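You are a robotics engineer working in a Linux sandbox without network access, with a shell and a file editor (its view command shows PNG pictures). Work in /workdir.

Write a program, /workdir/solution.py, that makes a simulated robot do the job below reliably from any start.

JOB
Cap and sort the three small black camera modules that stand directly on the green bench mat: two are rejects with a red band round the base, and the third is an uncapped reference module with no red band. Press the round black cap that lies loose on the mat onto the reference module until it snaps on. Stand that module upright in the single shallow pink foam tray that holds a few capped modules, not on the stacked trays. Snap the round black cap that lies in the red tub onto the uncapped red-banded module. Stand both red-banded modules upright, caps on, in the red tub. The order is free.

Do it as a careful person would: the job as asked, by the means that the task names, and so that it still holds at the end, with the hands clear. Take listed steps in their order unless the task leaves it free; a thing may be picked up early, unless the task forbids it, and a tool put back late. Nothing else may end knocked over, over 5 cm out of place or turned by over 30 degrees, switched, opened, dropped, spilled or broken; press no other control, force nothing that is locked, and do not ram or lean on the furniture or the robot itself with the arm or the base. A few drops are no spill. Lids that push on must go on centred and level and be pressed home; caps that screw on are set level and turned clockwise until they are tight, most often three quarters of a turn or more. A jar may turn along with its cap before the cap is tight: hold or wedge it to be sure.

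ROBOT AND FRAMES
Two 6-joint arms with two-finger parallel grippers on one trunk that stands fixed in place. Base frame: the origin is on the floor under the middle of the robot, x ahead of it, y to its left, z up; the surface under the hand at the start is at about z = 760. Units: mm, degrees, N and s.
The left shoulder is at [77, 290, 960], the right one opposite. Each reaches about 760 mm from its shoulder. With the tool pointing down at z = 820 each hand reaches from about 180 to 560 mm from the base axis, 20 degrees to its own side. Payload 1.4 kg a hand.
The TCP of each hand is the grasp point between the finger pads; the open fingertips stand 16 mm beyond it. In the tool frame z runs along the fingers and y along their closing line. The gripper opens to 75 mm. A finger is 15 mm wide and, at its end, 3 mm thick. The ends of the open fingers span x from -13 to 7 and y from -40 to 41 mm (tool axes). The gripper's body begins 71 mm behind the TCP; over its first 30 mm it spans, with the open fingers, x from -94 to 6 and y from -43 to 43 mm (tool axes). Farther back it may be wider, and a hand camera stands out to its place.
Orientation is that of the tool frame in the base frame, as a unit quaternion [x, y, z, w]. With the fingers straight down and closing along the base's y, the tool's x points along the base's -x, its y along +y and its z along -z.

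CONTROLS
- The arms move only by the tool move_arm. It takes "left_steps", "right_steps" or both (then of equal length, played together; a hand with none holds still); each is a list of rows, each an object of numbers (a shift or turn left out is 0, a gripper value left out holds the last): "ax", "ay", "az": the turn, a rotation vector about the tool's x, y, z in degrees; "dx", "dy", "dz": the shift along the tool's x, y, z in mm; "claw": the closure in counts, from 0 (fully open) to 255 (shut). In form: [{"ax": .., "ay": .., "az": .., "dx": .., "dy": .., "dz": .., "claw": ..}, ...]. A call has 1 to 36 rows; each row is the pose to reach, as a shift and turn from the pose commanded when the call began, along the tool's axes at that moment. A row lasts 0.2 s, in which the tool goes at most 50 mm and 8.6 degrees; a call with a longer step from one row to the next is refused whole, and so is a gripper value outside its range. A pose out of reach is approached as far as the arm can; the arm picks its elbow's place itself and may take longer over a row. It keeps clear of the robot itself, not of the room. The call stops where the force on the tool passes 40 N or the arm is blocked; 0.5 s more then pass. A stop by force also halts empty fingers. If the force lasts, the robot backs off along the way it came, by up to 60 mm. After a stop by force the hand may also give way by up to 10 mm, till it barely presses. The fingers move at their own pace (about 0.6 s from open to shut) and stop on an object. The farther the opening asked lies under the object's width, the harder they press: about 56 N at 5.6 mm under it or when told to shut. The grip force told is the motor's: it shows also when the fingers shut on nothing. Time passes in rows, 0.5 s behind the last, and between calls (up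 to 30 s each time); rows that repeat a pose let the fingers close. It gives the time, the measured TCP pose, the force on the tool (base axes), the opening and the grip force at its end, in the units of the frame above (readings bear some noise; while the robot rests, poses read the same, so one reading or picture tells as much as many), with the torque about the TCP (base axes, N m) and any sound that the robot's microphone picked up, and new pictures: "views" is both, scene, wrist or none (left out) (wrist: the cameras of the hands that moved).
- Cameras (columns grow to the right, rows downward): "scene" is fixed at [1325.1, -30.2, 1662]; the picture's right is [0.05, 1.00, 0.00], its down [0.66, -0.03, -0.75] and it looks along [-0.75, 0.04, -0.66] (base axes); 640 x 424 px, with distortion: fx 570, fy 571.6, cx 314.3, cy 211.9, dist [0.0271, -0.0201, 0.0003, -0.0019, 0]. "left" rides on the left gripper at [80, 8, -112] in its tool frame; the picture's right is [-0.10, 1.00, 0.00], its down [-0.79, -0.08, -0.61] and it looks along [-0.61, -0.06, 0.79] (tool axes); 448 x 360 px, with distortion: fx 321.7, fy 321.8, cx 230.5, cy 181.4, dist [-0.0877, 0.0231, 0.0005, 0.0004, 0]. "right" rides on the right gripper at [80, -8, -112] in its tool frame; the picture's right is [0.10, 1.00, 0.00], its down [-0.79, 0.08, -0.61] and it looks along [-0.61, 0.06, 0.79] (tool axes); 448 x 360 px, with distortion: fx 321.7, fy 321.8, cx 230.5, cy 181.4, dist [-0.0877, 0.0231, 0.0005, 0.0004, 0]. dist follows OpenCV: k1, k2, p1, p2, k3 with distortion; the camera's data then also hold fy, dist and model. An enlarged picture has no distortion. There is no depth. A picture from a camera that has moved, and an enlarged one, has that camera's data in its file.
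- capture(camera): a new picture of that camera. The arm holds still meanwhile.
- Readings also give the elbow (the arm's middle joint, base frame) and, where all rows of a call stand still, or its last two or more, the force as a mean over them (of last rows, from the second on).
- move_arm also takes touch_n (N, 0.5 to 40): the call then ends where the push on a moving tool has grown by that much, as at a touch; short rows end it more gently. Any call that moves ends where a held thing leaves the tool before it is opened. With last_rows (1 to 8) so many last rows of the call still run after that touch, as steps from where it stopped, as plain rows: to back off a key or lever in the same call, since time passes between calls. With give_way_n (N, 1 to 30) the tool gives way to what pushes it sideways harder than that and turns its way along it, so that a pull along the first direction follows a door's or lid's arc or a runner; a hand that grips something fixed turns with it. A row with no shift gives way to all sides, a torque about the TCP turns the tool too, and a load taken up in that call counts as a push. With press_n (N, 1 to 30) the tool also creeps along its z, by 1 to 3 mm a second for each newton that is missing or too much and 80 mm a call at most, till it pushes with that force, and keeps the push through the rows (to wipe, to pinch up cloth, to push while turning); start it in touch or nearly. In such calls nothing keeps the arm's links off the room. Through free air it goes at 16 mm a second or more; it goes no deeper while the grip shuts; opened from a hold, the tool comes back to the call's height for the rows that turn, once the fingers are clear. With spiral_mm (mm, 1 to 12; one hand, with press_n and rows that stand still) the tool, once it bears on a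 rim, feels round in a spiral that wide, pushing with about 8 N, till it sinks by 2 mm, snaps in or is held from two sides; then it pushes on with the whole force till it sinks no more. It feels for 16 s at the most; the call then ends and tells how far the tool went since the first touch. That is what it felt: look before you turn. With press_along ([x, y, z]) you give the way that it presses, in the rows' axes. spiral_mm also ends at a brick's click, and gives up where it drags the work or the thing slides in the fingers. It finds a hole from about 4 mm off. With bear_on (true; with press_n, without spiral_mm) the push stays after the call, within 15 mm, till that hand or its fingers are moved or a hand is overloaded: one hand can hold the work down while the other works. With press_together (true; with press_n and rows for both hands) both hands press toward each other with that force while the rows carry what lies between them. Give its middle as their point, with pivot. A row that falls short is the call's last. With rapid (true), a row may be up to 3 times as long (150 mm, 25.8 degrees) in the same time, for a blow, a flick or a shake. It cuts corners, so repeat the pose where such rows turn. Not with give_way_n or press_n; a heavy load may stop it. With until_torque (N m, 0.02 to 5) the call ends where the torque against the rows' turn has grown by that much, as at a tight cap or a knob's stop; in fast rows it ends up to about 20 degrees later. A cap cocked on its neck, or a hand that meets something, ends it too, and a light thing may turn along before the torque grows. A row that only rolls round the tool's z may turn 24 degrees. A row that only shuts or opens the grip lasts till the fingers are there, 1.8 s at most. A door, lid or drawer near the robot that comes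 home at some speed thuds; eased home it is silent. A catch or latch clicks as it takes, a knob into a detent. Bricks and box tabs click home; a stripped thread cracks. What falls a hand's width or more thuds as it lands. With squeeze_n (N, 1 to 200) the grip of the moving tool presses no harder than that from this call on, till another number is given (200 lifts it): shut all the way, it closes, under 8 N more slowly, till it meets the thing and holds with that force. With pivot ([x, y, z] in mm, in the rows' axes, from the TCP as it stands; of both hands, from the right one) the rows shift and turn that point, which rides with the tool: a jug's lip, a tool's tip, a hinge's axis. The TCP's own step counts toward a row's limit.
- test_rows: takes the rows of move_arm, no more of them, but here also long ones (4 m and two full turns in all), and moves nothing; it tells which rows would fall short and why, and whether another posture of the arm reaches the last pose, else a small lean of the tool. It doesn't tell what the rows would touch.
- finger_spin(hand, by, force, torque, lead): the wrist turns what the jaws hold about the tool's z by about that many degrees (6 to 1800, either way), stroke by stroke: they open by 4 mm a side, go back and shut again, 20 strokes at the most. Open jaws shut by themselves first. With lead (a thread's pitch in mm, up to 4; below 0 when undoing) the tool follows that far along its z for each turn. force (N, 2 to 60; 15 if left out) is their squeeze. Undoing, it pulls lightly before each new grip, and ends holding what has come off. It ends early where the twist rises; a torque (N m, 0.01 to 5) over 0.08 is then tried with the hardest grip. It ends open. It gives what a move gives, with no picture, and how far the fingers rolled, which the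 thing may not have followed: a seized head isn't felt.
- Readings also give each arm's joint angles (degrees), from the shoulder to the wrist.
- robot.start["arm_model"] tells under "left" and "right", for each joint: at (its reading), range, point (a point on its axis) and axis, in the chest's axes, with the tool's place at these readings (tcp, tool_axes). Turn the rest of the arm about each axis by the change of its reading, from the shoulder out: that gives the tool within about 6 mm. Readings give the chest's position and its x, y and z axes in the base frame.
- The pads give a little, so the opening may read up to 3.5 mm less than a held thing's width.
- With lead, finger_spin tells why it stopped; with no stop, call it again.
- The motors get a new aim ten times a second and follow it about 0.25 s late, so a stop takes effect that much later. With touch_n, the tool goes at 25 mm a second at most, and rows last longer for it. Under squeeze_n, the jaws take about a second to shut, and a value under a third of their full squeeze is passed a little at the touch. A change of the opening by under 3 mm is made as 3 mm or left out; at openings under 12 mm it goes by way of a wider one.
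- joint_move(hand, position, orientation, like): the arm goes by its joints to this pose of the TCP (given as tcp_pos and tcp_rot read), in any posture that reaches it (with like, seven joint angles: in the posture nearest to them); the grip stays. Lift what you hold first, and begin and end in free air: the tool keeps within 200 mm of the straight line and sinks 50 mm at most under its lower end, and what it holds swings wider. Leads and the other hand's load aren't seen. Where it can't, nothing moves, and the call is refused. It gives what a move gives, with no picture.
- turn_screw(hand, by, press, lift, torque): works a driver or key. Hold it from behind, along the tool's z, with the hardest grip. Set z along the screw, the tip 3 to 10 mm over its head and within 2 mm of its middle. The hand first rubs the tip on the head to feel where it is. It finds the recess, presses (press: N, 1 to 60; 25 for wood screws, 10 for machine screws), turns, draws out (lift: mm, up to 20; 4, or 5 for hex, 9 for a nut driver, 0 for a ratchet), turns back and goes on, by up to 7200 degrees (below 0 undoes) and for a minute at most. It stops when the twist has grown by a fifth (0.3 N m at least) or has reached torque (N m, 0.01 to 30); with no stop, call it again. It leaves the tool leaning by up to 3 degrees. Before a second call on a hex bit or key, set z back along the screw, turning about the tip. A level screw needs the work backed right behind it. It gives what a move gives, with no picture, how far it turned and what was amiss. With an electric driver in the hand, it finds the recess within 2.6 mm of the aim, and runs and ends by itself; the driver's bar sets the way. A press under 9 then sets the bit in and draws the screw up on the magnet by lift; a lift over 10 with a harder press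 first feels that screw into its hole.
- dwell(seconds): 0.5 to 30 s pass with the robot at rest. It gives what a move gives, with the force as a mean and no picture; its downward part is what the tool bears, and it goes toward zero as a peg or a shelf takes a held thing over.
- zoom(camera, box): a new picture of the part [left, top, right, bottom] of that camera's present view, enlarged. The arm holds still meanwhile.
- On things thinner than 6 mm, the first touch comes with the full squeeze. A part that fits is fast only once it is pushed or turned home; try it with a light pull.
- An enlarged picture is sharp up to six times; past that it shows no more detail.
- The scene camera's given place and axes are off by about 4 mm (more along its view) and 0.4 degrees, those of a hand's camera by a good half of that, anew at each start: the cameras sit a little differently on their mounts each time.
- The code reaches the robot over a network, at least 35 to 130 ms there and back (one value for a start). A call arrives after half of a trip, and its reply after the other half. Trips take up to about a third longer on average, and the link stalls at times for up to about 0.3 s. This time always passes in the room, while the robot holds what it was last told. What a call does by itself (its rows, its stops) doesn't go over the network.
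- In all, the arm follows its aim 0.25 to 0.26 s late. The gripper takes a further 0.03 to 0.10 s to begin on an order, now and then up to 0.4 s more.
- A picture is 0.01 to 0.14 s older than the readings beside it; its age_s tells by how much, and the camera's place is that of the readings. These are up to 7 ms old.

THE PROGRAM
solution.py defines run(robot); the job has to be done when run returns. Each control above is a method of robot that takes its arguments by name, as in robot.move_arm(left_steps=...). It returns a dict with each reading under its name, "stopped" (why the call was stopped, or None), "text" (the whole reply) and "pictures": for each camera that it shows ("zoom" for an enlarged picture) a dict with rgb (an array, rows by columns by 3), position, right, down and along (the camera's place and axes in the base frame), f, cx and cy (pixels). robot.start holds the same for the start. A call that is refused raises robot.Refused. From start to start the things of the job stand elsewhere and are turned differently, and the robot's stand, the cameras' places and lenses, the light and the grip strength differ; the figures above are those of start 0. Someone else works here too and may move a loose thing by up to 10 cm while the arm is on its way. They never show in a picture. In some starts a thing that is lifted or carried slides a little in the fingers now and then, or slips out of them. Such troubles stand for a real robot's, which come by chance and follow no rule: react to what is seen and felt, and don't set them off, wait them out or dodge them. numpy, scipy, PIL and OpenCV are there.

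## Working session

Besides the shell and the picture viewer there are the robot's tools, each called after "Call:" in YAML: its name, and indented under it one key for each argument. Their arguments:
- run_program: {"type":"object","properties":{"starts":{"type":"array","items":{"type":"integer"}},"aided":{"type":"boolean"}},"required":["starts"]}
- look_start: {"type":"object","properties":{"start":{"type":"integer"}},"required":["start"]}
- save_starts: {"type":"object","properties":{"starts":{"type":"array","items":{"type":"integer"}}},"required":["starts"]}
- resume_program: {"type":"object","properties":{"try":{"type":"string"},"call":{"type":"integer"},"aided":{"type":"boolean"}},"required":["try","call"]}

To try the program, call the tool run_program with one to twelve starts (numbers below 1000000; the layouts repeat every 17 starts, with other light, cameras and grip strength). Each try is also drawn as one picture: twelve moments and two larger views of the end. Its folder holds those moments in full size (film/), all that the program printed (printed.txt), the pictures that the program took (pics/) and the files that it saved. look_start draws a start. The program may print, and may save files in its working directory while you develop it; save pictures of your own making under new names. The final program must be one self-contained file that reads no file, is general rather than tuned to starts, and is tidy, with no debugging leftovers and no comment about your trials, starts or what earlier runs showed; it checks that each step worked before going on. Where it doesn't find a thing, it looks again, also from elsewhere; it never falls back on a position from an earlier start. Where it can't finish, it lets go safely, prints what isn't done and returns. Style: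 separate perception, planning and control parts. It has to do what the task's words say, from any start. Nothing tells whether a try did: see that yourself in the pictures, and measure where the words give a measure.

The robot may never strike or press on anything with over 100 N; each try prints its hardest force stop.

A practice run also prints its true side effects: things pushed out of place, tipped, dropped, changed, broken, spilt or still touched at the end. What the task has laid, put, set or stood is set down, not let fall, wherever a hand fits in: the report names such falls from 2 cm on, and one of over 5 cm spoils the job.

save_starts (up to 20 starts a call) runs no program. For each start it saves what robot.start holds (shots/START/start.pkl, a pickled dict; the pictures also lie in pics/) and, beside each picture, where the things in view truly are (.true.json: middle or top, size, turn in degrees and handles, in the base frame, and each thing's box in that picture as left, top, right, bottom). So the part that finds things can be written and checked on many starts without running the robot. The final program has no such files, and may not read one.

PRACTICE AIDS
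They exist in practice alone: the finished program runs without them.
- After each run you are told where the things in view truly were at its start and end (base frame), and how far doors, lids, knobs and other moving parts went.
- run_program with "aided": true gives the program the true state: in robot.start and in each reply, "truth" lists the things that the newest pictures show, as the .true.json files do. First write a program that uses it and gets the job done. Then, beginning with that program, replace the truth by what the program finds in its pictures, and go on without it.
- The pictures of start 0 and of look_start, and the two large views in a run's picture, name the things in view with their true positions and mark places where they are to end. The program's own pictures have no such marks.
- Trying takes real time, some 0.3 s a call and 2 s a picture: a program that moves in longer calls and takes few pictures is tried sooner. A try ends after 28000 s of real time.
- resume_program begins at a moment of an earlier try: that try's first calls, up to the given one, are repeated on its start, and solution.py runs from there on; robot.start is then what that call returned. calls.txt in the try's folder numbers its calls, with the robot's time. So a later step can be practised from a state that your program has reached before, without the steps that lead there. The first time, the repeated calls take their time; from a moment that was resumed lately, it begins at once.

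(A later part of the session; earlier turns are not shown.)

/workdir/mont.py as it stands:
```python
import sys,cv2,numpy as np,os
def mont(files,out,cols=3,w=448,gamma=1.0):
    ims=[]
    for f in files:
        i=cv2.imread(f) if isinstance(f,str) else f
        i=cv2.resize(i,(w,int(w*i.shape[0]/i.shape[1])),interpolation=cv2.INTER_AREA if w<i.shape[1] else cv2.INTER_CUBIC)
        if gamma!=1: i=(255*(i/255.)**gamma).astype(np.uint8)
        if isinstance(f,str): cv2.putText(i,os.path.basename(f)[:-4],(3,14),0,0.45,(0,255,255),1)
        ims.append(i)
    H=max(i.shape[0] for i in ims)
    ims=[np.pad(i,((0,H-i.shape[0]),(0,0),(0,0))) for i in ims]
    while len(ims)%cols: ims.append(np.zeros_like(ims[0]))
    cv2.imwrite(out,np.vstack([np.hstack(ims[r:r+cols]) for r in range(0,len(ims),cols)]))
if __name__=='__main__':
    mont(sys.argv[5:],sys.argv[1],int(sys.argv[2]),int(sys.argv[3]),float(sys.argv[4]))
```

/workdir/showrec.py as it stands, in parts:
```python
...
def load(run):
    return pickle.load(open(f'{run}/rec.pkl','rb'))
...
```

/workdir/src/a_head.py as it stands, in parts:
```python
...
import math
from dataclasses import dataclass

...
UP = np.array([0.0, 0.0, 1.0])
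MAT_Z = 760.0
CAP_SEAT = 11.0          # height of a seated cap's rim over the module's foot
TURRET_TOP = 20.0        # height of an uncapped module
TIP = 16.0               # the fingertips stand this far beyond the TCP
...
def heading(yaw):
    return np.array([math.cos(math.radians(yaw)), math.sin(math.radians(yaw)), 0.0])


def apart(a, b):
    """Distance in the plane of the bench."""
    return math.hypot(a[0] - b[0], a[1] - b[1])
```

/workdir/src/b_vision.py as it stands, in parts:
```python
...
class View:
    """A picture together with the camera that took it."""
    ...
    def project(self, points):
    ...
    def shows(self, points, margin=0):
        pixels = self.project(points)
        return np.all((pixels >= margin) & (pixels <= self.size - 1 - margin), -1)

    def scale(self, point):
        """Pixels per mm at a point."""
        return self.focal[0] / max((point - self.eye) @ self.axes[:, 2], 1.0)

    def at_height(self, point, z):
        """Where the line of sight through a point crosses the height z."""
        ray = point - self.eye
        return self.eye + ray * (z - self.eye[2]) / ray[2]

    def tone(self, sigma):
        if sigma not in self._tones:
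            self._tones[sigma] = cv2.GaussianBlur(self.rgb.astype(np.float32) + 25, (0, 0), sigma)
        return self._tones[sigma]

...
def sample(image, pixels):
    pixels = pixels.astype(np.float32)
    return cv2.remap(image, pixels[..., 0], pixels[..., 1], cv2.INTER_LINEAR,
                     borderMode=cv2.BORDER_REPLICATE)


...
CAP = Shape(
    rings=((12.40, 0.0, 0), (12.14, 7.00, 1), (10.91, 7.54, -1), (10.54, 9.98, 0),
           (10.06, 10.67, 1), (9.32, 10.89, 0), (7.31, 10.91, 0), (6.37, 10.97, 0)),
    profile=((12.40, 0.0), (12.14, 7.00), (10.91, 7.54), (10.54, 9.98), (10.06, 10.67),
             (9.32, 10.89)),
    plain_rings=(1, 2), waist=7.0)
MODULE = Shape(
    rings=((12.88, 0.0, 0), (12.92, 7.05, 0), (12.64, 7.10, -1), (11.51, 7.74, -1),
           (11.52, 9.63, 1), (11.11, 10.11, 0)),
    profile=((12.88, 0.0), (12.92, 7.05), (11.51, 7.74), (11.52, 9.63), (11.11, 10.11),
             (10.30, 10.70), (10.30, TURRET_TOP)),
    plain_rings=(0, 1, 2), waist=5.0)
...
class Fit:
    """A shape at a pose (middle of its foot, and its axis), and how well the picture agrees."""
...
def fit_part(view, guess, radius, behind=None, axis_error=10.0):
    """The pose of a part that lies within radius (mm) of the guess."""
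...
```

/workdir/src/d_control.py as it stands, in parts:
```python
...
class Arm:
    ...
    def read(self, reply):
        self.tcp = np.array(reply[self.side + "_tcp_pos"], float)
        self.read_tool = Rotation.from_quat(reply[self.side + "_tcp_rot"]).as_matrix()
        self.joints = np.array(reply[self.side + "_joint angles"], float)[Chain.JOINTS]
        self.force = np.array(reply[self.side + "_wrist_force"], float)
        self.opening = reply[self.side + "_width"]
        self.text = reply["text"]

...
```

View /tmp/v.png

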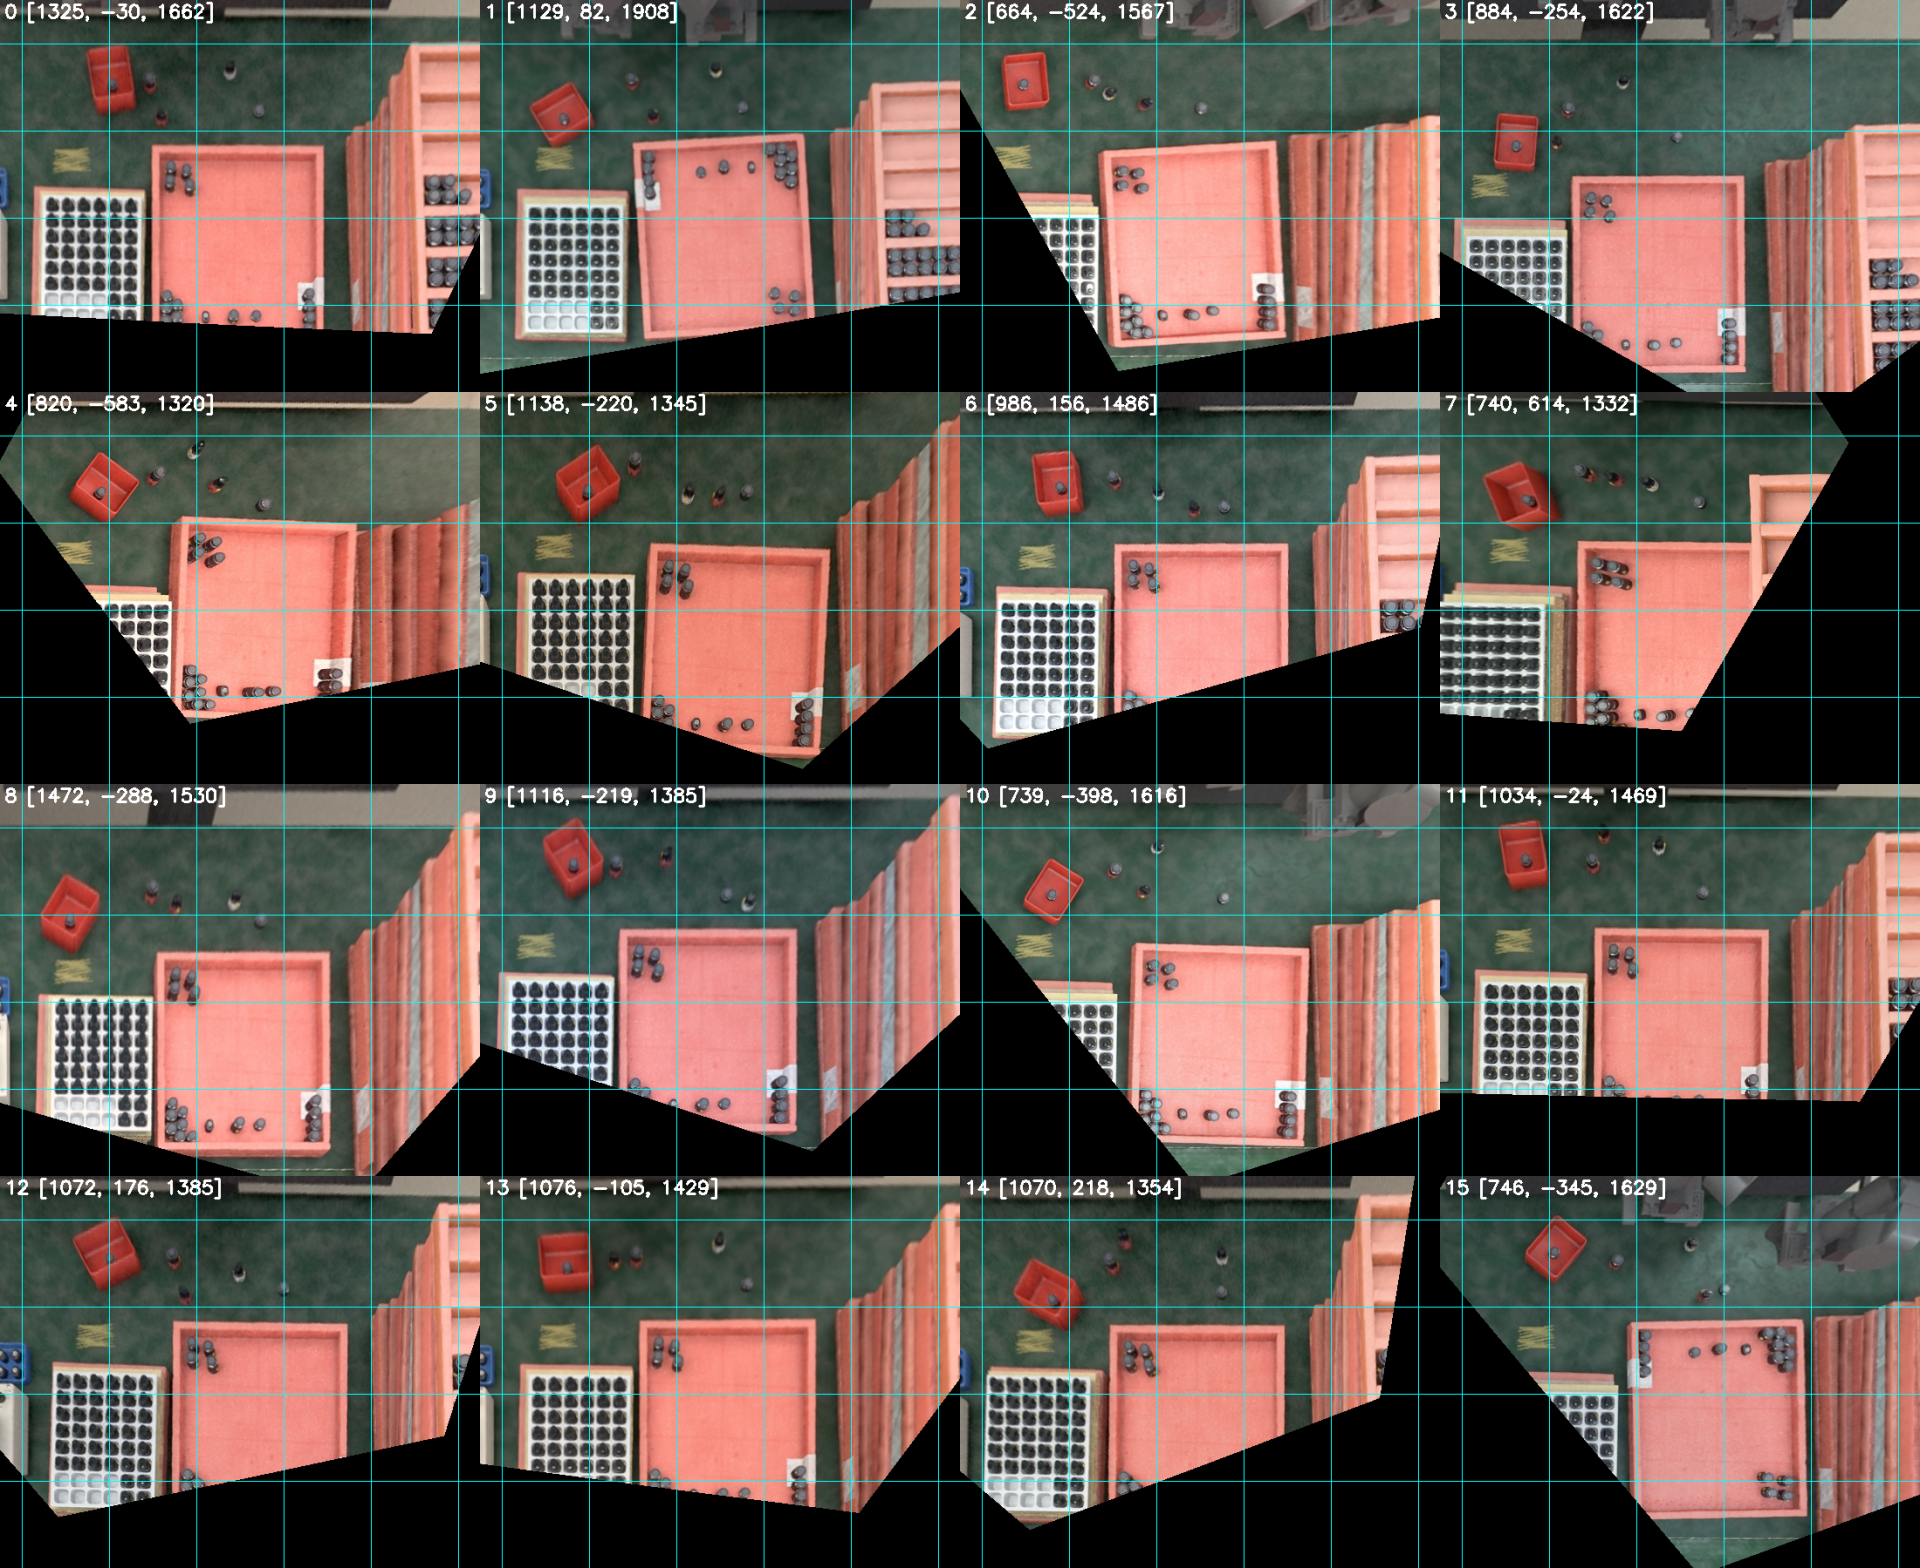

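```bash
cd /workdir && cat > t_seg.py <<'EOF'
import pickle,numpy as np,sys,json
exec(open('src/a_head.py').read()); exec(open('src/b_vision.py').read())
from mont import mont
ims=[]
for s in (0,1,4,7,13):
    P,st=pickle.load(open(f'runs/005_start{s}/log.pkl','rb'))
    for tag,p in P:
        if tag in('ng',) and p['cam']=='scene':
            v=View(p); sc=v.scale(np.array(p['true'],float))
            im=cv2.GaussianBlur(v.rgb.astype(np.float32),(0,0),0.7*sc)+3
            g=(im[...,1]-im[...,0])/im.sum(2); g2=(im[...,1]-im[...,2])/im.sum(2)
            print(s,sc,np.median(v.rgb.reshape(-1,3),0),np.median(g),np.median(g2))
            f=lambda a: cv2.applyColorMap(np.clip(128+a*600,0,255).astype(np.uint8),cv2.COLORMAP_JET)
            ims+=[(255*(v.rgb[...,::-1]/255.)**.7).astype(np.uint8),f(g),f(g2)]
mont(ims,'/tmp/v.png',3,500)
EOF
python t_seg.py
```

```text
0 2.6386649274937413 [66. 80. 67.] 0.07202461 0.05897776
1 2.3559745741146214 [54. 74. 63.] 0.101760715 0.054864205
4 3.517818207315501 [78. 92. 73.] 0.052698746 0.07405506
7 3.2873197293892367 [57. 79. 62.] 0.103485316 0.078211464
13 2.537411027946591 [59. 70. 55.] 0.07656053 0.07108259
```

View /tmp/v.png

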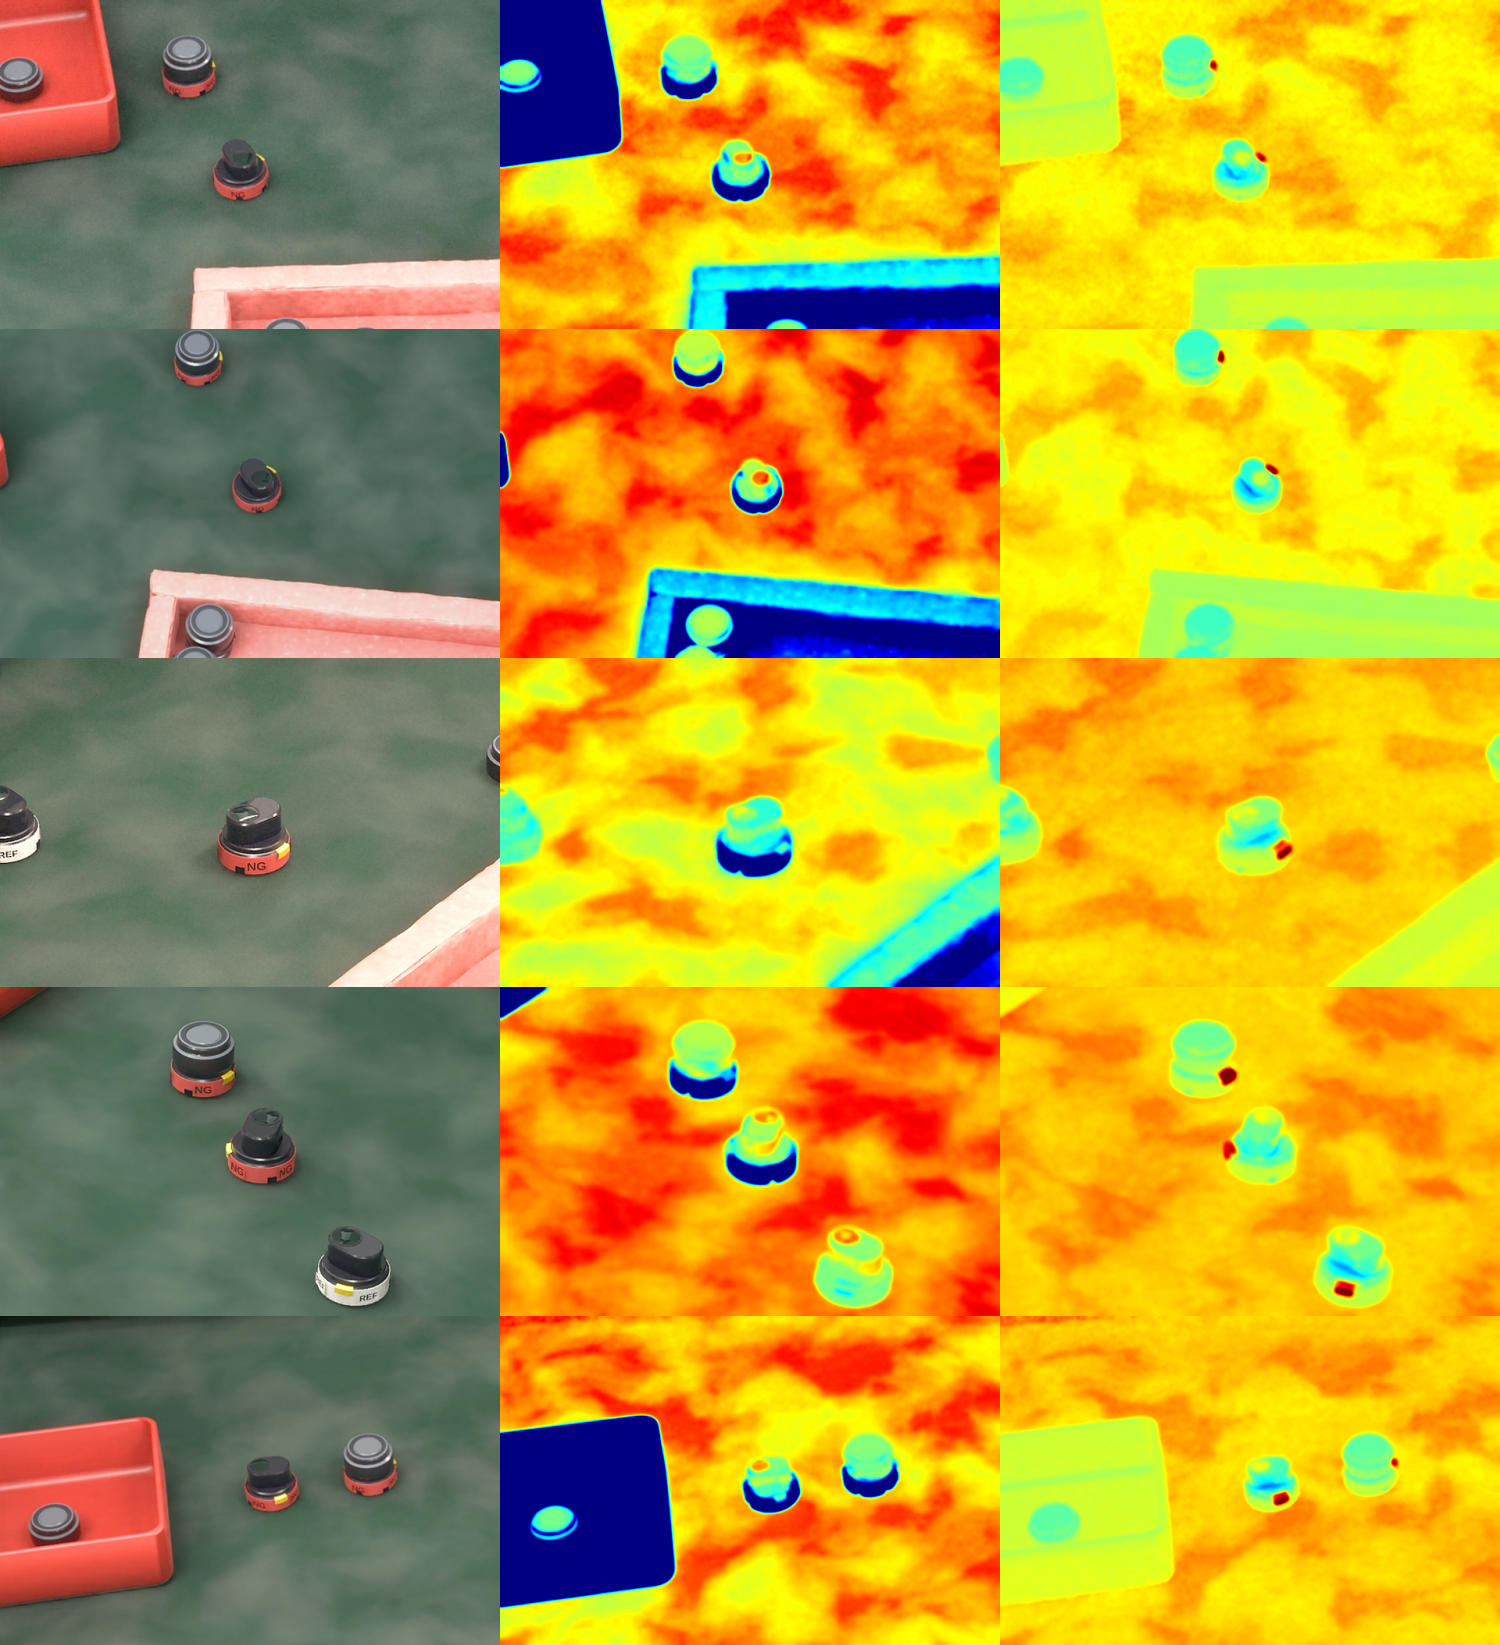

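```bash
cd /workdir && cat > src/b_survey.py <<'EOF'
# --------------------------------------------------------------------------------------
# Perception: what stands where on the bench
# --------------------------------------------------------------------------------------

@dataclass
class Thing:
    """A cap (band None) or a module (band "red" or "white"), with or without its cap."""
    foot: np.ndarray
    band: str = None
    has_cap: bool = True
    upright: bool = True
    fit: Fit = None

    @property
    def height(self):
        return CAP_HEIGHT if self.band is None else CAP_SEAT + CAP_HEIGHT

    def like(self, other):
        return (self.band, self.has_cap) == (other.band, other.has_cap)


@dataclass
class Box:
    """An open rectangular container that stands on the mat."""
    length: float
    width: float
    rim: float
    floor: float
    taper: float             # how much the foot lies inside the rim
    redness: float           # at least this red
    foot: np.ndarray = None
    yaw: float = 0.0
    score: float = 0.0

    @property
    def axes(self):
        return np.c_[heading(self.yaw), heading(self.yaw + 90), UP]

    def outside(self, points):
        """How far points lie outside the rim, seen from above (below 0: inside)."""
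        local = np.abs((points - self.foot) @ self.axes)[..., :2]
        return (local - [self.length / 2, self.width / 2]).max(-1)

    def corners(self):
        signs = np.array([[1, 1, 0], [1, -1, 0], [-1, -1, 0], [-1, 1, 0]])
        half = np.array([self.length / 2, self.width / 2, 0])
        return self.foot + np.r_[signs * (half - self.taper), signs * half + UP * self.rim] @ self.axes.T


TUB = Box(length=110, width=90, rim=35, floor=4, taper=2, redness=0.36)
TRAY = Box(length=435, width=380, rim=30, floor=8, taper=0, redness=0.07)


def redness(colours):
    return (colours[..., 0] - colours[..., 1:].max(-1)) / (colours.sum(-1) + 15)


def greenness(colours):
    return (2 * colours[..., 1] - colours[..., 0] - colours[..., 2]) / (colours.sum(-1) + 15)


def ground_grid(low, high, step, z):
    x, y = np.meshgrid(np.arange(low[0], high[0] + 1e-6, step), np.arange(low[1], high[1] + 1e-6, step),
                       indexing="ij")
    return np.stack([x, y, np.full_like(x, z)], -1)


def find_box(view, model, low, high, yaws):
    """The container's pose, with its middle between low and high, whose outline is red inside only."""
    colours = cv2.GaussianBlur(view.rgb.astype(np.float32), (0, 0), 0.8)
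    tint = np.clip((redness(colours) - model.redness) * 12, -1, 1)
    half = np.array([model.length / 2, model.width / 2, 0])
    normals = np.repeat([[1, 0, 0], [0, 1, 0], [-1, 0, 0], [0, -1, 0]], 8, 0)
    rim = half * (normals + np.cross(UP, normals) * np.tile(np.linspace(-0.85, 0.85, 8), 4)[:, None])

    def tints(points):
        return sample(tint, view.project(points)) * view.shows(points)

    for step in (10.0, 3.0, 1.0):
        middles = ground_grid(low, high, step, low[2]).reshape(-1, 1, 3)
        best = replace(model, score=-1e9)
        for yaw in yaws:
            axes = replace(model, yaw=yaw).axes
            outward, points = normals @ axes.T, middles + rim @ axes.T
            wall_seen = (((view.eye - points) * outward).sum(-1) > 0)[..., None]
            edge = points + np.where(wall_seen, -model.taper * outward, UP * model.rim)
            inner = tints(edge - (step + 1) * outward)
            outer = tints(edge + (step + 1) * outward)
            both = (inner != 0) & (outer != 0)
            filling = tints(middles + 0.6 * rim @ axes.T + UP * model.rim)
            scores = 0.35 * ((inner - outer) * both).mean(1) + 0.3 * filling.mean(1)
            k = scores.argmax()
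            if scores[k] > best.score:
                best = replace(model, foot=middles[k, 0], yaw=yaw, score=scores[k])
        low, high = best.foot - [1.5 * step, 1.5 * step, 0], best.foot + [1.5 * step, 1.5 * step, 0]
        yaws = best.yaw + np.linspace(-1.5, 1.5, 9) * math.degrees(step / half[0])
    return best


def band_colour(view, module):
    """"red" or "white" if a module at this pose shows its band, else None."""
    angle, height = np.meshgrid(np.radians(np.linspace(-60, 60, 25)), np.linspace(1.5, 5.5, 4))
    radial = np.stack([np.cos(angle), np.sin(angle), 0 * angle], -1)
    frame, radius = module.frame(view), MODULE.rings[0][0]
    band = view.colours(module.foot + (radius * radial + height[..., None] * UP) @ frame.T)
    around = view.colours(module.foot + (radius + 2 + height[..., None]) * radial @ frame.T)
    if np.mean(redness(band) > 0.15) > 0.5:
        return "red"
    pale = (band.min(-1) > 1.4 * np.median(around.min(-1))) & (band.min(-1) > 0.7 * band.max(-1))
    return "white" if pale.mean() > 0.5 else None


def find_blobs(view, scale, boxes):
    """Pixels at the middles of compact patches that are neither mat nor container."""
    colours = cv2.GaussianBlur(view.rgb.astype(np.float32), (0, 0), 0.6 * scale)
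    green = (colours[..., 1] - colours[..., 2]) / (colours.sum(-1) + 15)
    is_mat = greenness(colours) > 0.04
    if not is_mat.any():
        return []
    shade = np.log(colours.sum(-1) + 30)
    edges = np.hypot(cv2.Sobel(shade, cv2.CV_32F, 1, 0), cv2.Sobel(shade, cv2.CV_32F, 0, 1)) * scale / 8
    foreign = ((green < 0.4 * np.median(green[is_mat])) | (edges > 0.09) | (redness(colours) > 0.1))
    foreign = cv2.morphologyEx(foreign.astype(np.uint8), cv2.MORPH_CLOSE, disc(2 * scale))
    foreign &= ~cv2.morphologyEx(foreign, cv2.MORPH_OPEN, disc(21 * scale))
    for box in boxes:
        hull = cv2.convexHull(view.project(box.corners()).astype(np.int32))
        cv2.fillConvexPoly(foreign, hull, 0)
    depth = cv2.distanceTransform(np.pad(foreign, 1), cv2.DIST_L2, 5)[1:-1, 1:-1] / scale
    found = []
    while depth.max() > 5.5:
        v, u = np.unravel_index(depth.argmax(), depth.shape)
        found.append((u, v))
        cv2.circle(depth, (int(u), int(v)), int(19 * scale), 0, -1)
    return found


def disc(radius):
    return cv2.getStructuringElement(cv2.MORPH_ELLIPSE, (2 * int(radius) + 1,) * 2)


EOF
python - <<'EOF'
s=open('/workdir/src/a_head.py').read()
s=s.replace("from dataclasses import dataclass","from dataclasses import dataclass, replace")
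s=s.replace("CAP_SEAT = 11.0          # height of a seated cap's rim over the module's foot\nTURRET_TOP = 20.0        # height of an uncapped module","CAP_HEIGHT = 11.0\nCAP_SEAT = 10.6          # height of a seated cap's rim over the module's foot\nTURRET_TOP = 19.4        # height of the rim of a cap that rests on the lens turret")
open('/workdir/src/a_head.py','w').write(s)
s=open('/workdir/src/b_vision.py').read()
s=s.replace('''    def tone(self, sigma):''','''    def ground(self, pixel, z):
        """The point at height z that a pixel of an enlarged picture shows."""
        return self.at_height(self.eye + self.axes @ np.r_[(pixel - self.centre) / self.focal, 1], z)

    def tone(self, sigma):''')
open('/workdir/src/b_vision.py','w').write(s)
EOF
cat > env.py <<'EOF'
import pickle,numpy as np,sys,json,time,glob
for _f in ('a_head','b_vision','b_survey'): exec(compile(open(f'/workdir/src/{_f}.py').read(),_f,'exec'))
from mont import mont
np.set_printoptions(suppress=True,precision=2,linewidth=200)
def mkview(d):
    v=View.__new__(View); v.__dict__.update(d); v._tones={}; return v
EOF
cat > t_box.py <<'EOF'
exec(open('env.py').read())
ims=[]
for s in range(17):
    st=pickle.load(open(f'shots/{s}/start.pkl','rb')); v=View(st['pictures']['scene'])
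    T=json.load(open(glob.glob(f'shots/{s}/pics/*scene.true.json')[0]))
    T=T if isinstance(T,list) else T['things']
    tt=[t for t in T if t['name']=='reject tub' and 'centre' in t][0]; tr=[t for t in T if t['name']=='foam work tray'][0]
    t0=time.time()
    tub=find_box(v,TUB,np.array([150,-450,760.]),np.array([550,350,760.]),np.arange(0,180,15))
    tray=find_box(v,TRAY,np.array([500,-300,760.]),np.array([850,300,760.]),np.arange(-18,19,3))
    print(s,'tub',tub.foot[:2]-tt['centre'][:2],'%.1f'%((tub.yaw-tt['yaw']+180)%180-90),'%.2f'%tub.score,'tray',(tray.foot[:2]-tr['top'][:2]),'%.1f'%((tray.yaw-tr['yaw']+180)%180-90),'%.2f'%tray.score,'%.1f'%(time.time()-t0))
    im=v.rgb[...,::-1].copy()
    for b in (tub,tray): cv2.polylines(im,[v.project(b.corners()[4:]).round().astype(np.int32)],True,(255,255,0),1)
    ims.append(im)
mont(ims[:12],'/tmp/v.png',3,600)
EOF
python t_box.py
```

```text
0 tub [-2.5 -6.5] 0.9 0.58 tray [25.5 -5.5] 0.0 0.55 1.2
1 tub [-4.5  1.5] 1.2 0.55 tray [-45.5   4.5] 0.0 0.57 1.3
2 tub [-8.5 -0.5] 0.1 0.72 tray [15.5 -3.5] 0.3 0.59 1.2
3 tub [ 4.5 -5.5] -0.1 0.53 tray [30.5 -5.5] 0.3 0.55 1.3
4 tub [-0.5 -1.5] -0.2 0.70 tray [28.5  5.5] 0.0 0.48 1.3
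5 tub [-18.5  -0.5] 0.9 0.75 tray [ 7.5 -2.5] 0.7 0.55 1.2
6 tub [14.5  8.5] 0.6 0.55 tray [34.5  9.5] 0.3 0.45 1.2
7 tub [-8.5 -9.5] -0.4 0.56 tray [ 23.5 -34.5] -0.7 0.46 1.3
8 tub [ 6.5 -2.5] -0.2 0.50 tray [40.5 -9.5] 0.0 0.56 1.2
9 tub [-2.5  8.5] -0.8 0.50 tray [29.5 15.5] 0.0 0.52 1.2
10 tub [1.5 0.5] -0.7 0.63 tray [28.5 -5.5] 0.3 0.54 1.1
11 tub [-11.5   0.5] -0.6 0.59 tray [20.5  1.5] -0.6 0.52 1.2
12 tub [-3.5 -2.5] 2.0 0.59 tray [29.5 -0.5] -0.8 0.48 1.2
13 tub [-3.5  8.5] -1.3 0.64 tray [20.5 13.5] -0.3 0.53 1.1
14 tub [7.5 0.5] -0.8 0.50 tray [37.5  2.5] -0.3 0.44 1.1
15 tub [-0.5  1.5] 0.1 0.59 tray [-26.5   0.5] -0.0 0.57 1.1
16 tub [15.5 19.5] 0.7 0.50 tray [36.5  8.5] -0.3 0.40 1.1
```

```bash
cd /workdir && python - <<'EOF'
s=open('/workdir/src/b_survey.py').read()
s=s.replace("""    tint = np.clip((redness(colours) - model.redness) * 12, -1, 1)
""","""    tint = np.clip((redness(colours) - model.redness) * 15, 0, 1) - np.clip(greenness(colours) * 20, 0, 1)
""")
s=s.replace("""            both = (inner != 0) & (outer != 0)
""","")
s=s.replace("0.35 * ((inner - outer) * both).mean(1)","0.7 * (np.maximum(inner, 0) * np.maximum(-outer, 0)).mean(1)")
s=s.replace("taper=2, redness=0.36","taper=2, redness=0.2").replace("taper=0, redness=0.07","taper=0, redness=0.03")
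open('/workdir/src/b_survey.py','w').write(s)
EOF
python t_box.py
```

```text
0 tub [ 0.5 -2.5] 1.5 0.39 tray [25.5 -5.5] -0.3 0.55 1.1
1 tub [-7.5  3.5] 2.3 0.40 tray [-45.5   5.5] 0.3 0.57 1.1
2 tub [-10.5   0.5] 0.1 0.60 tray [14.5 -3.5] 0.3 0.56 1.1
3 tub [ 7.5 -9.5] -0.1 0.49 tray [30.5 -5.5] 0.1 0.54 1.1
4 tub [ 0.5 -2.5] -2.0 0.61 tray [28.5 -8.5] -0.3 0.51 1.1
5 tub [-24.5   1.5] 0.9 0.43 tray [ 7.5 -2.5] 1.0 0.55 1.0
6 tub [11.5  5.5] 0.3 0.41 tray [33.5 10.5] 0.3 0.45 1.1
7 tub [-6.5 -6.5] -0.7 0.41 tray [ 23.5 -58.5] -0.7 0.45 1.2
8 tub [ 9.5 -5.5] 1.0 0.38 tray [34.5 -1.5] 0.0 0.46 1.2
9 tub [2.5 7.5] -0.8 0.36 tray [27.5 15.5] -0.3 0.48 1.2
10 tub [ 1.5 -2.5] -0.3 0.58 tray [28.5 -6.5] 0.3 0.58 1.2
11 tub [-15.5   3.5] -0.6 0.40 tray [20.5  1.5] -0.7 0.51 1.3
12 tub [ 1.5 -1.5] -0.7 0.41 tray [29.5 -0.5] -0.7 0.48 1.3
13 tub [0.5 4.5] -0.1 0.41 tray [21.5  0.5] 0.0 0.54 1.2
14 tub [11.5  2.5] 0.7 0.39 tray [36.5  2.5] -0.3 0.45 1.2
15 tub [ 0.5 -2.5] -1.1 0.58 tray [-33.5   0.5] -0.0 0.57 1.2
16 tub [ 9.5 15.5] 0.3 0.46 tray [35.5  8.5] -0.1 0.41 1.3
```

View /tmp/v.png

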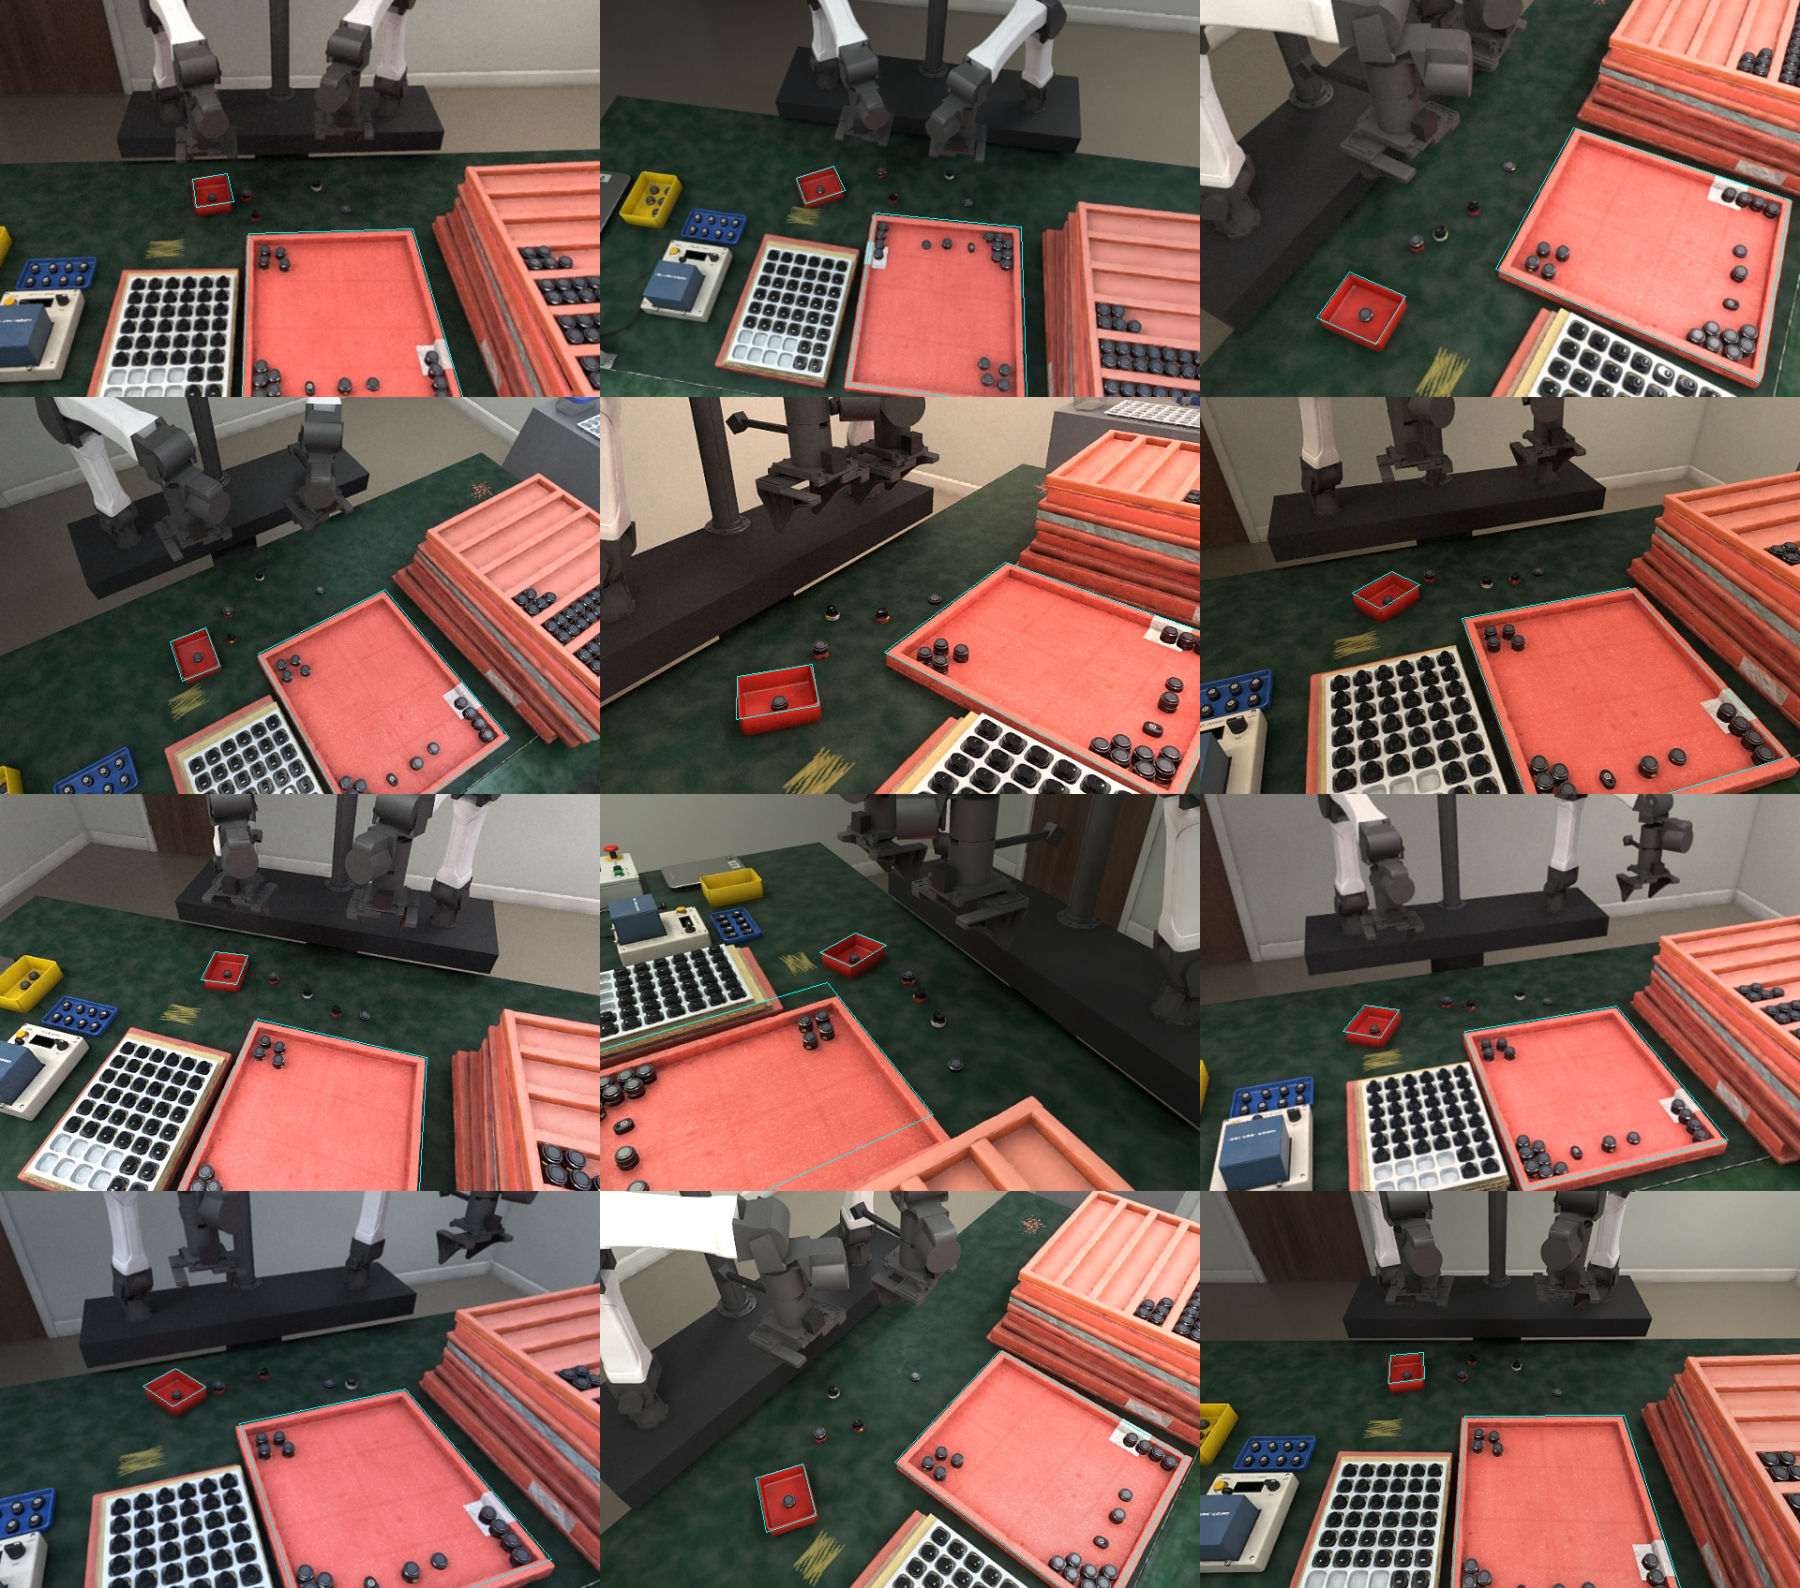

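```bash
cd /workdir && python - <<'EOF'
s=open('/workdir/src/b_survey.py').read()
a=s.index("def find_box"); b=s.index("def band_colour")
s=s[:a]+'''def find_box(view, model, low, high, yaws):
    """The container's pose, with its middle between low and high, whose outline is red inside only."""
    colours = cv2.GaussianBlur(view.rgb.astype(np.float32), (0, 0), 0.6)
    red = np.clip((redness(colours) - model.redness) * 15, 0, 1)
    tint = red - (1 - red) * np.clip(0.5 + greenness(colours) * 15, 0, 1)
    half = np.array([model.length / 2, model.width / 2, 0])
    normals = np.repeat([[1, 0, 0], [0, 1, 0], [-1, 0, 0], [0, -1, 0]], 12, 0)
    rim = half * (normals + np.cross(UP, normals) * np.tile(np.linspace(-0.92, 0.92, 12), 4)[:, None])

    def tints(points):
        return sample(tint, view.project(points)) * view.shows(points)

    for step in (10.0, 3.0, 1.0):
        middles = ground_grid(low, high, step, low[2]).reshape(-1, 1, 3)
        gap = step + 1.5 / view.scale(middles.mean((0, 1)))
        best = replace(model, score=-1e9)
        for yaw in yaws:
            axes = replace(model, yaw=yaw).axes
            outward, points = normals @ axes.T, middles + rim @ axes.T
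            wall_seen = (((view.eye - points) * outward).sum(-1) > 0)[..., None]
            edge = points + np.where(wall_seen, -model.taper * outward, UP * model.rim)
            inner, outer = tints(edge - gap * outward), tints(edge + gap * outward)
            filling = tints(middles + 0.6 * rim @ axes.T + UP * model.rim)
            scores = 0.4 * ((inner - outer) * (inner * outer != 0)).mean(1) + 0.2 * filling.mean(1)
            k = scores.argmax()
            if scores[k] > best.score:
                best = replace(model, foot=middles[k, 0], yaw=yaw, score=scores[k])
        low, high = best.foot - [1.5 * step, 1.5 * step, 0], best.foot + [1.5 * step, 1.5 * step, 0]
        yaws = best.yaw + np.linspace(-1.5, 1.5, 9) * math.degrees(step / half[0])
    return best


'''+s[b:]
s=s.replace("taper=2, redness=0.2","taper=2, redness=0.27").replace("taper=0, redness=0.03","taper=0, redness=0.06")
open('/workdir/src/b_survey.py','w').write(s)
EOF
python t_box.py
cat > t_id.py <<'EOF'
exec(open('env.py').read())
for s in (0,1,4,7,13):
    P,st=pickle.load(open(f'runs/005_start{s}/log.pkl','rb'))
    full=View([p for tag,p in P if tag=='scene_full'][0])
    tub=find_box(full,TUB,np.array([150,-450,760.]),np.array([550,350,760.]),np.arange(0,180,15))
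    tray=find_box(full,TRAY,np.array([500,-300,760.]),np.array([850,300,760.]),np.arange(-18,19,3))
    for tag,p in P:
        if p['cam']=='scene' and tag in('cap','ref','ng','ngcap'):
            v=View(p); T=np.array(p['true'],float); sc=v.scale(T)
            B=[v.ground(np.array(b),768) for b in find_blobs(v,sc,[tub,tray])]
            g=min(B,key=lambda b:apart(b,T)); t0=time.time()
            c=fit_part(v,Fit(CAP,g-UP*5,UP),13,axis_error=0.1); m=fit_part(v,Fit(MODULE,g-UP*8,UP),13,axis_error=0.1)
            print(s,tag,len(B),(g-T)[:2].round(),'cap %.2f'%c.score,band_colour(v,Fit(MODULE,c.foot-CAP_SEAT*UP,UP)),'mod %.2f'%m.score,band_colour(v,m),(v.at_height(m.foot,760)-T)[:2],'%.1fs'%(time.time()-t0))
EOF
python t_id.py
```

```text
0 tub [-0.5 -6.5] 0.9 0.80 tray [ 26.5 -11.5] 0.3 0.58 1.5
1 tub [-7.5  0.5] 1.2 0.84 tray [-43.5   3.5] 1.2 0.60 1.5
2 tub [-8.5 -0.5] 1.3 0.92 tray [18.5 -0.5] 0.3 0.70 1.5
3 tub [ 6.5 -5.5] -1.3 0.90 tray [33.5 -7.5] 0.3 0.78 1.5
4 tub [ 0.5 -1.5] 0.4 0.92 tray [29.5  3.5] 0.7 0.48 1.5
5 tub [-19.5  -0.5] 2.1 0.79 tray [ 7.5 -1.5] 1.4 0.56 1.5
6 tub [9.5 7.5] 0.6 0.89 tray [34.5  8.5] 0.6 0.45 1.7
7 tub [-7.5 -9.5] -0.4 0.82 tray [ 24.5 -57.5] -1.1 0.43 1.7
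8 tub [ 9.5 -3.5] -1.3 0.84 tray [37.5 -6.5] 0.0 0.73 1.6
9 tub [-0.5  8.5] -0.8 0.79 tray [28.5  3.5] 0.1 0.54 1.7
10 tub [1.5 0.5] -0.7 0.89 tray [29.5 -3.5] 1.0 0.57 1.8
11 tub [-10.5   0.5] -0.6 0.83 tray [20.5 -6.5] -0.4 0.56 1.7
12 tub [-2.5 -0.5] -0.7 0.84 tray [29.5 -4.5] -1.3 0.51 1.8
13 tub [-2.5  8.5] -1.3 0.77 tray [21.5  3.5] 0.4 0.56 1.9
14 tub [10.5  2.5] 0.3 0.86 tray [37.5  0.5] 0.0 0.46 1.8
15 tub [0.5 0.5] 0.1 0.91 tray [-28.5  -3.5] 0.0 0.70 1.6
16 tub [10.5 15.5] -0.4 0.84 tray [ 35.5 -26.5] -0.4 0.41 1.5Traceback (most recent call last):
  File "/workdir/t_id.py", line 8, in <module>
    if p['cam']=='scene' and tag in('cap','ref','ng','ngcap'):
       ~^^^^^^^
KeyError: 'cam'
```

```bash
cd /workdir && sed -i "s/p\['cam'\]/p.get('cam')/" t_id.py && python t_id.py; cat > t_tint.py <<'EOF'
exec(open('env.py').read())
ims=[]
for s in (7,16):
    st=pickle.load(open(f'shots/{s}/start.pkl','rb')); v=View(st['pictures']['scene'])
    o=v.colours(ground_grid([350,-250],[950,500],1.,790)); 
    f=lambda a: cv2.applyColorMap(np.clip(128+a*400,0,255).astype(np.uint8),cv2.COLORMAP_JET)
    tray=find_box(v,TRAY,np.array([500,-300,760.]),np.array([850,300,760.]),np.arange(-18,19,3))
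    im=o[...,::-1].astype(np.uint8).copy(); cv2.polylines(im,[(tray.corners()[4:,1::-1]-[-250,350]).astype(np.int32)],True,(255,255,0),1)
    ims+=[im,f(redness(o))]
mont(ims,'/tmp/v.png',2,700)
EOF
python t_tint.py
```

```text
0 ref 6 [ 5. -8.] cap 0.19 None mod 0.32 white [ 0.85 -7.73] 0.2s
0 ng 2 [ 9. -7.] cap 0.18 None mod 0.30 red [-0.87 -6.7 ] 0.2s
0 ngcap 2 [ 3. -6.] cap 0.34 red mod 0.39 None [-12.44  -7.32] 0.3s
0 cap 2 [ 6. -9.] cap 0.41 None mod 0.36 None [ 0.99 -8.34] 0.2s
1 ref 2 [-2.  1.] cap 0.18 white mod 0.32 white [-10.07  -0.56] 0.2s
1 ng 2 [1. 1.] cap 0.17 None mod 0.32 red [-8.96  0.08] 0.2s
1 ngcap 2 [-7.  1.] cap 0.36 red mod 0.39 None [-16.26  -1.94] 0.2s
1 cap 2 [-7. -0.] cap 0.41 None mod 0.36 None [-9.91 -0.08] 0.2s
4 ref 2 [ 5. -5.] cap 0.24 None mod 0.49 white [ 2.11 -1.96] 0.2s
4 ng 2 [ 6. -7.] cap 0.25 None mod 0.49 red [ 2.09 -2.31] 0.2s
4 ngcap 1 [ 3. -4.] cap 0.55 red mod 0.36 None [-9.12  8.02] 0.2s
4 cap 1 [  6. -10.] cap 0.54 None mod 0.40 None [ 2.85 -3.74] 0.2s
7 ref 2 [-4.  0.] cap 0.17 None mod 0.49 white [-6.05 -3.18] 0.2s
7 ng 3 [-4.  1.] cap 0.17 None mod 0.42 red [-7.28 -4.62] 0.2s
7 ngcap 2 [-6. -1.] cap 0.47 red mod 0.36 None [-16.91 -19.71] 0.2s
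7 cap 1 [-1.  2.] cap 0.56 None mod 0.34 None [-4.12 -1.47] 0.2s
13 ref 7 [-1.  8.] cap 0.21 None mod 0.32 white [-6.22  9.08] 0.3s
13 ng 2 [ 4. 11.] cap 0.18 None mod 0.30 red [-3.48  8.22] 0.2s
13 ngcap 4 [-1.  8.] cap 0.36 red mod 0.36 None [-16.66   8.27] 0.2s
13 cap 2 [-1.  7.] cap 0.38 None mod 0.36 None [-5.24  9.24] 0.2s
```

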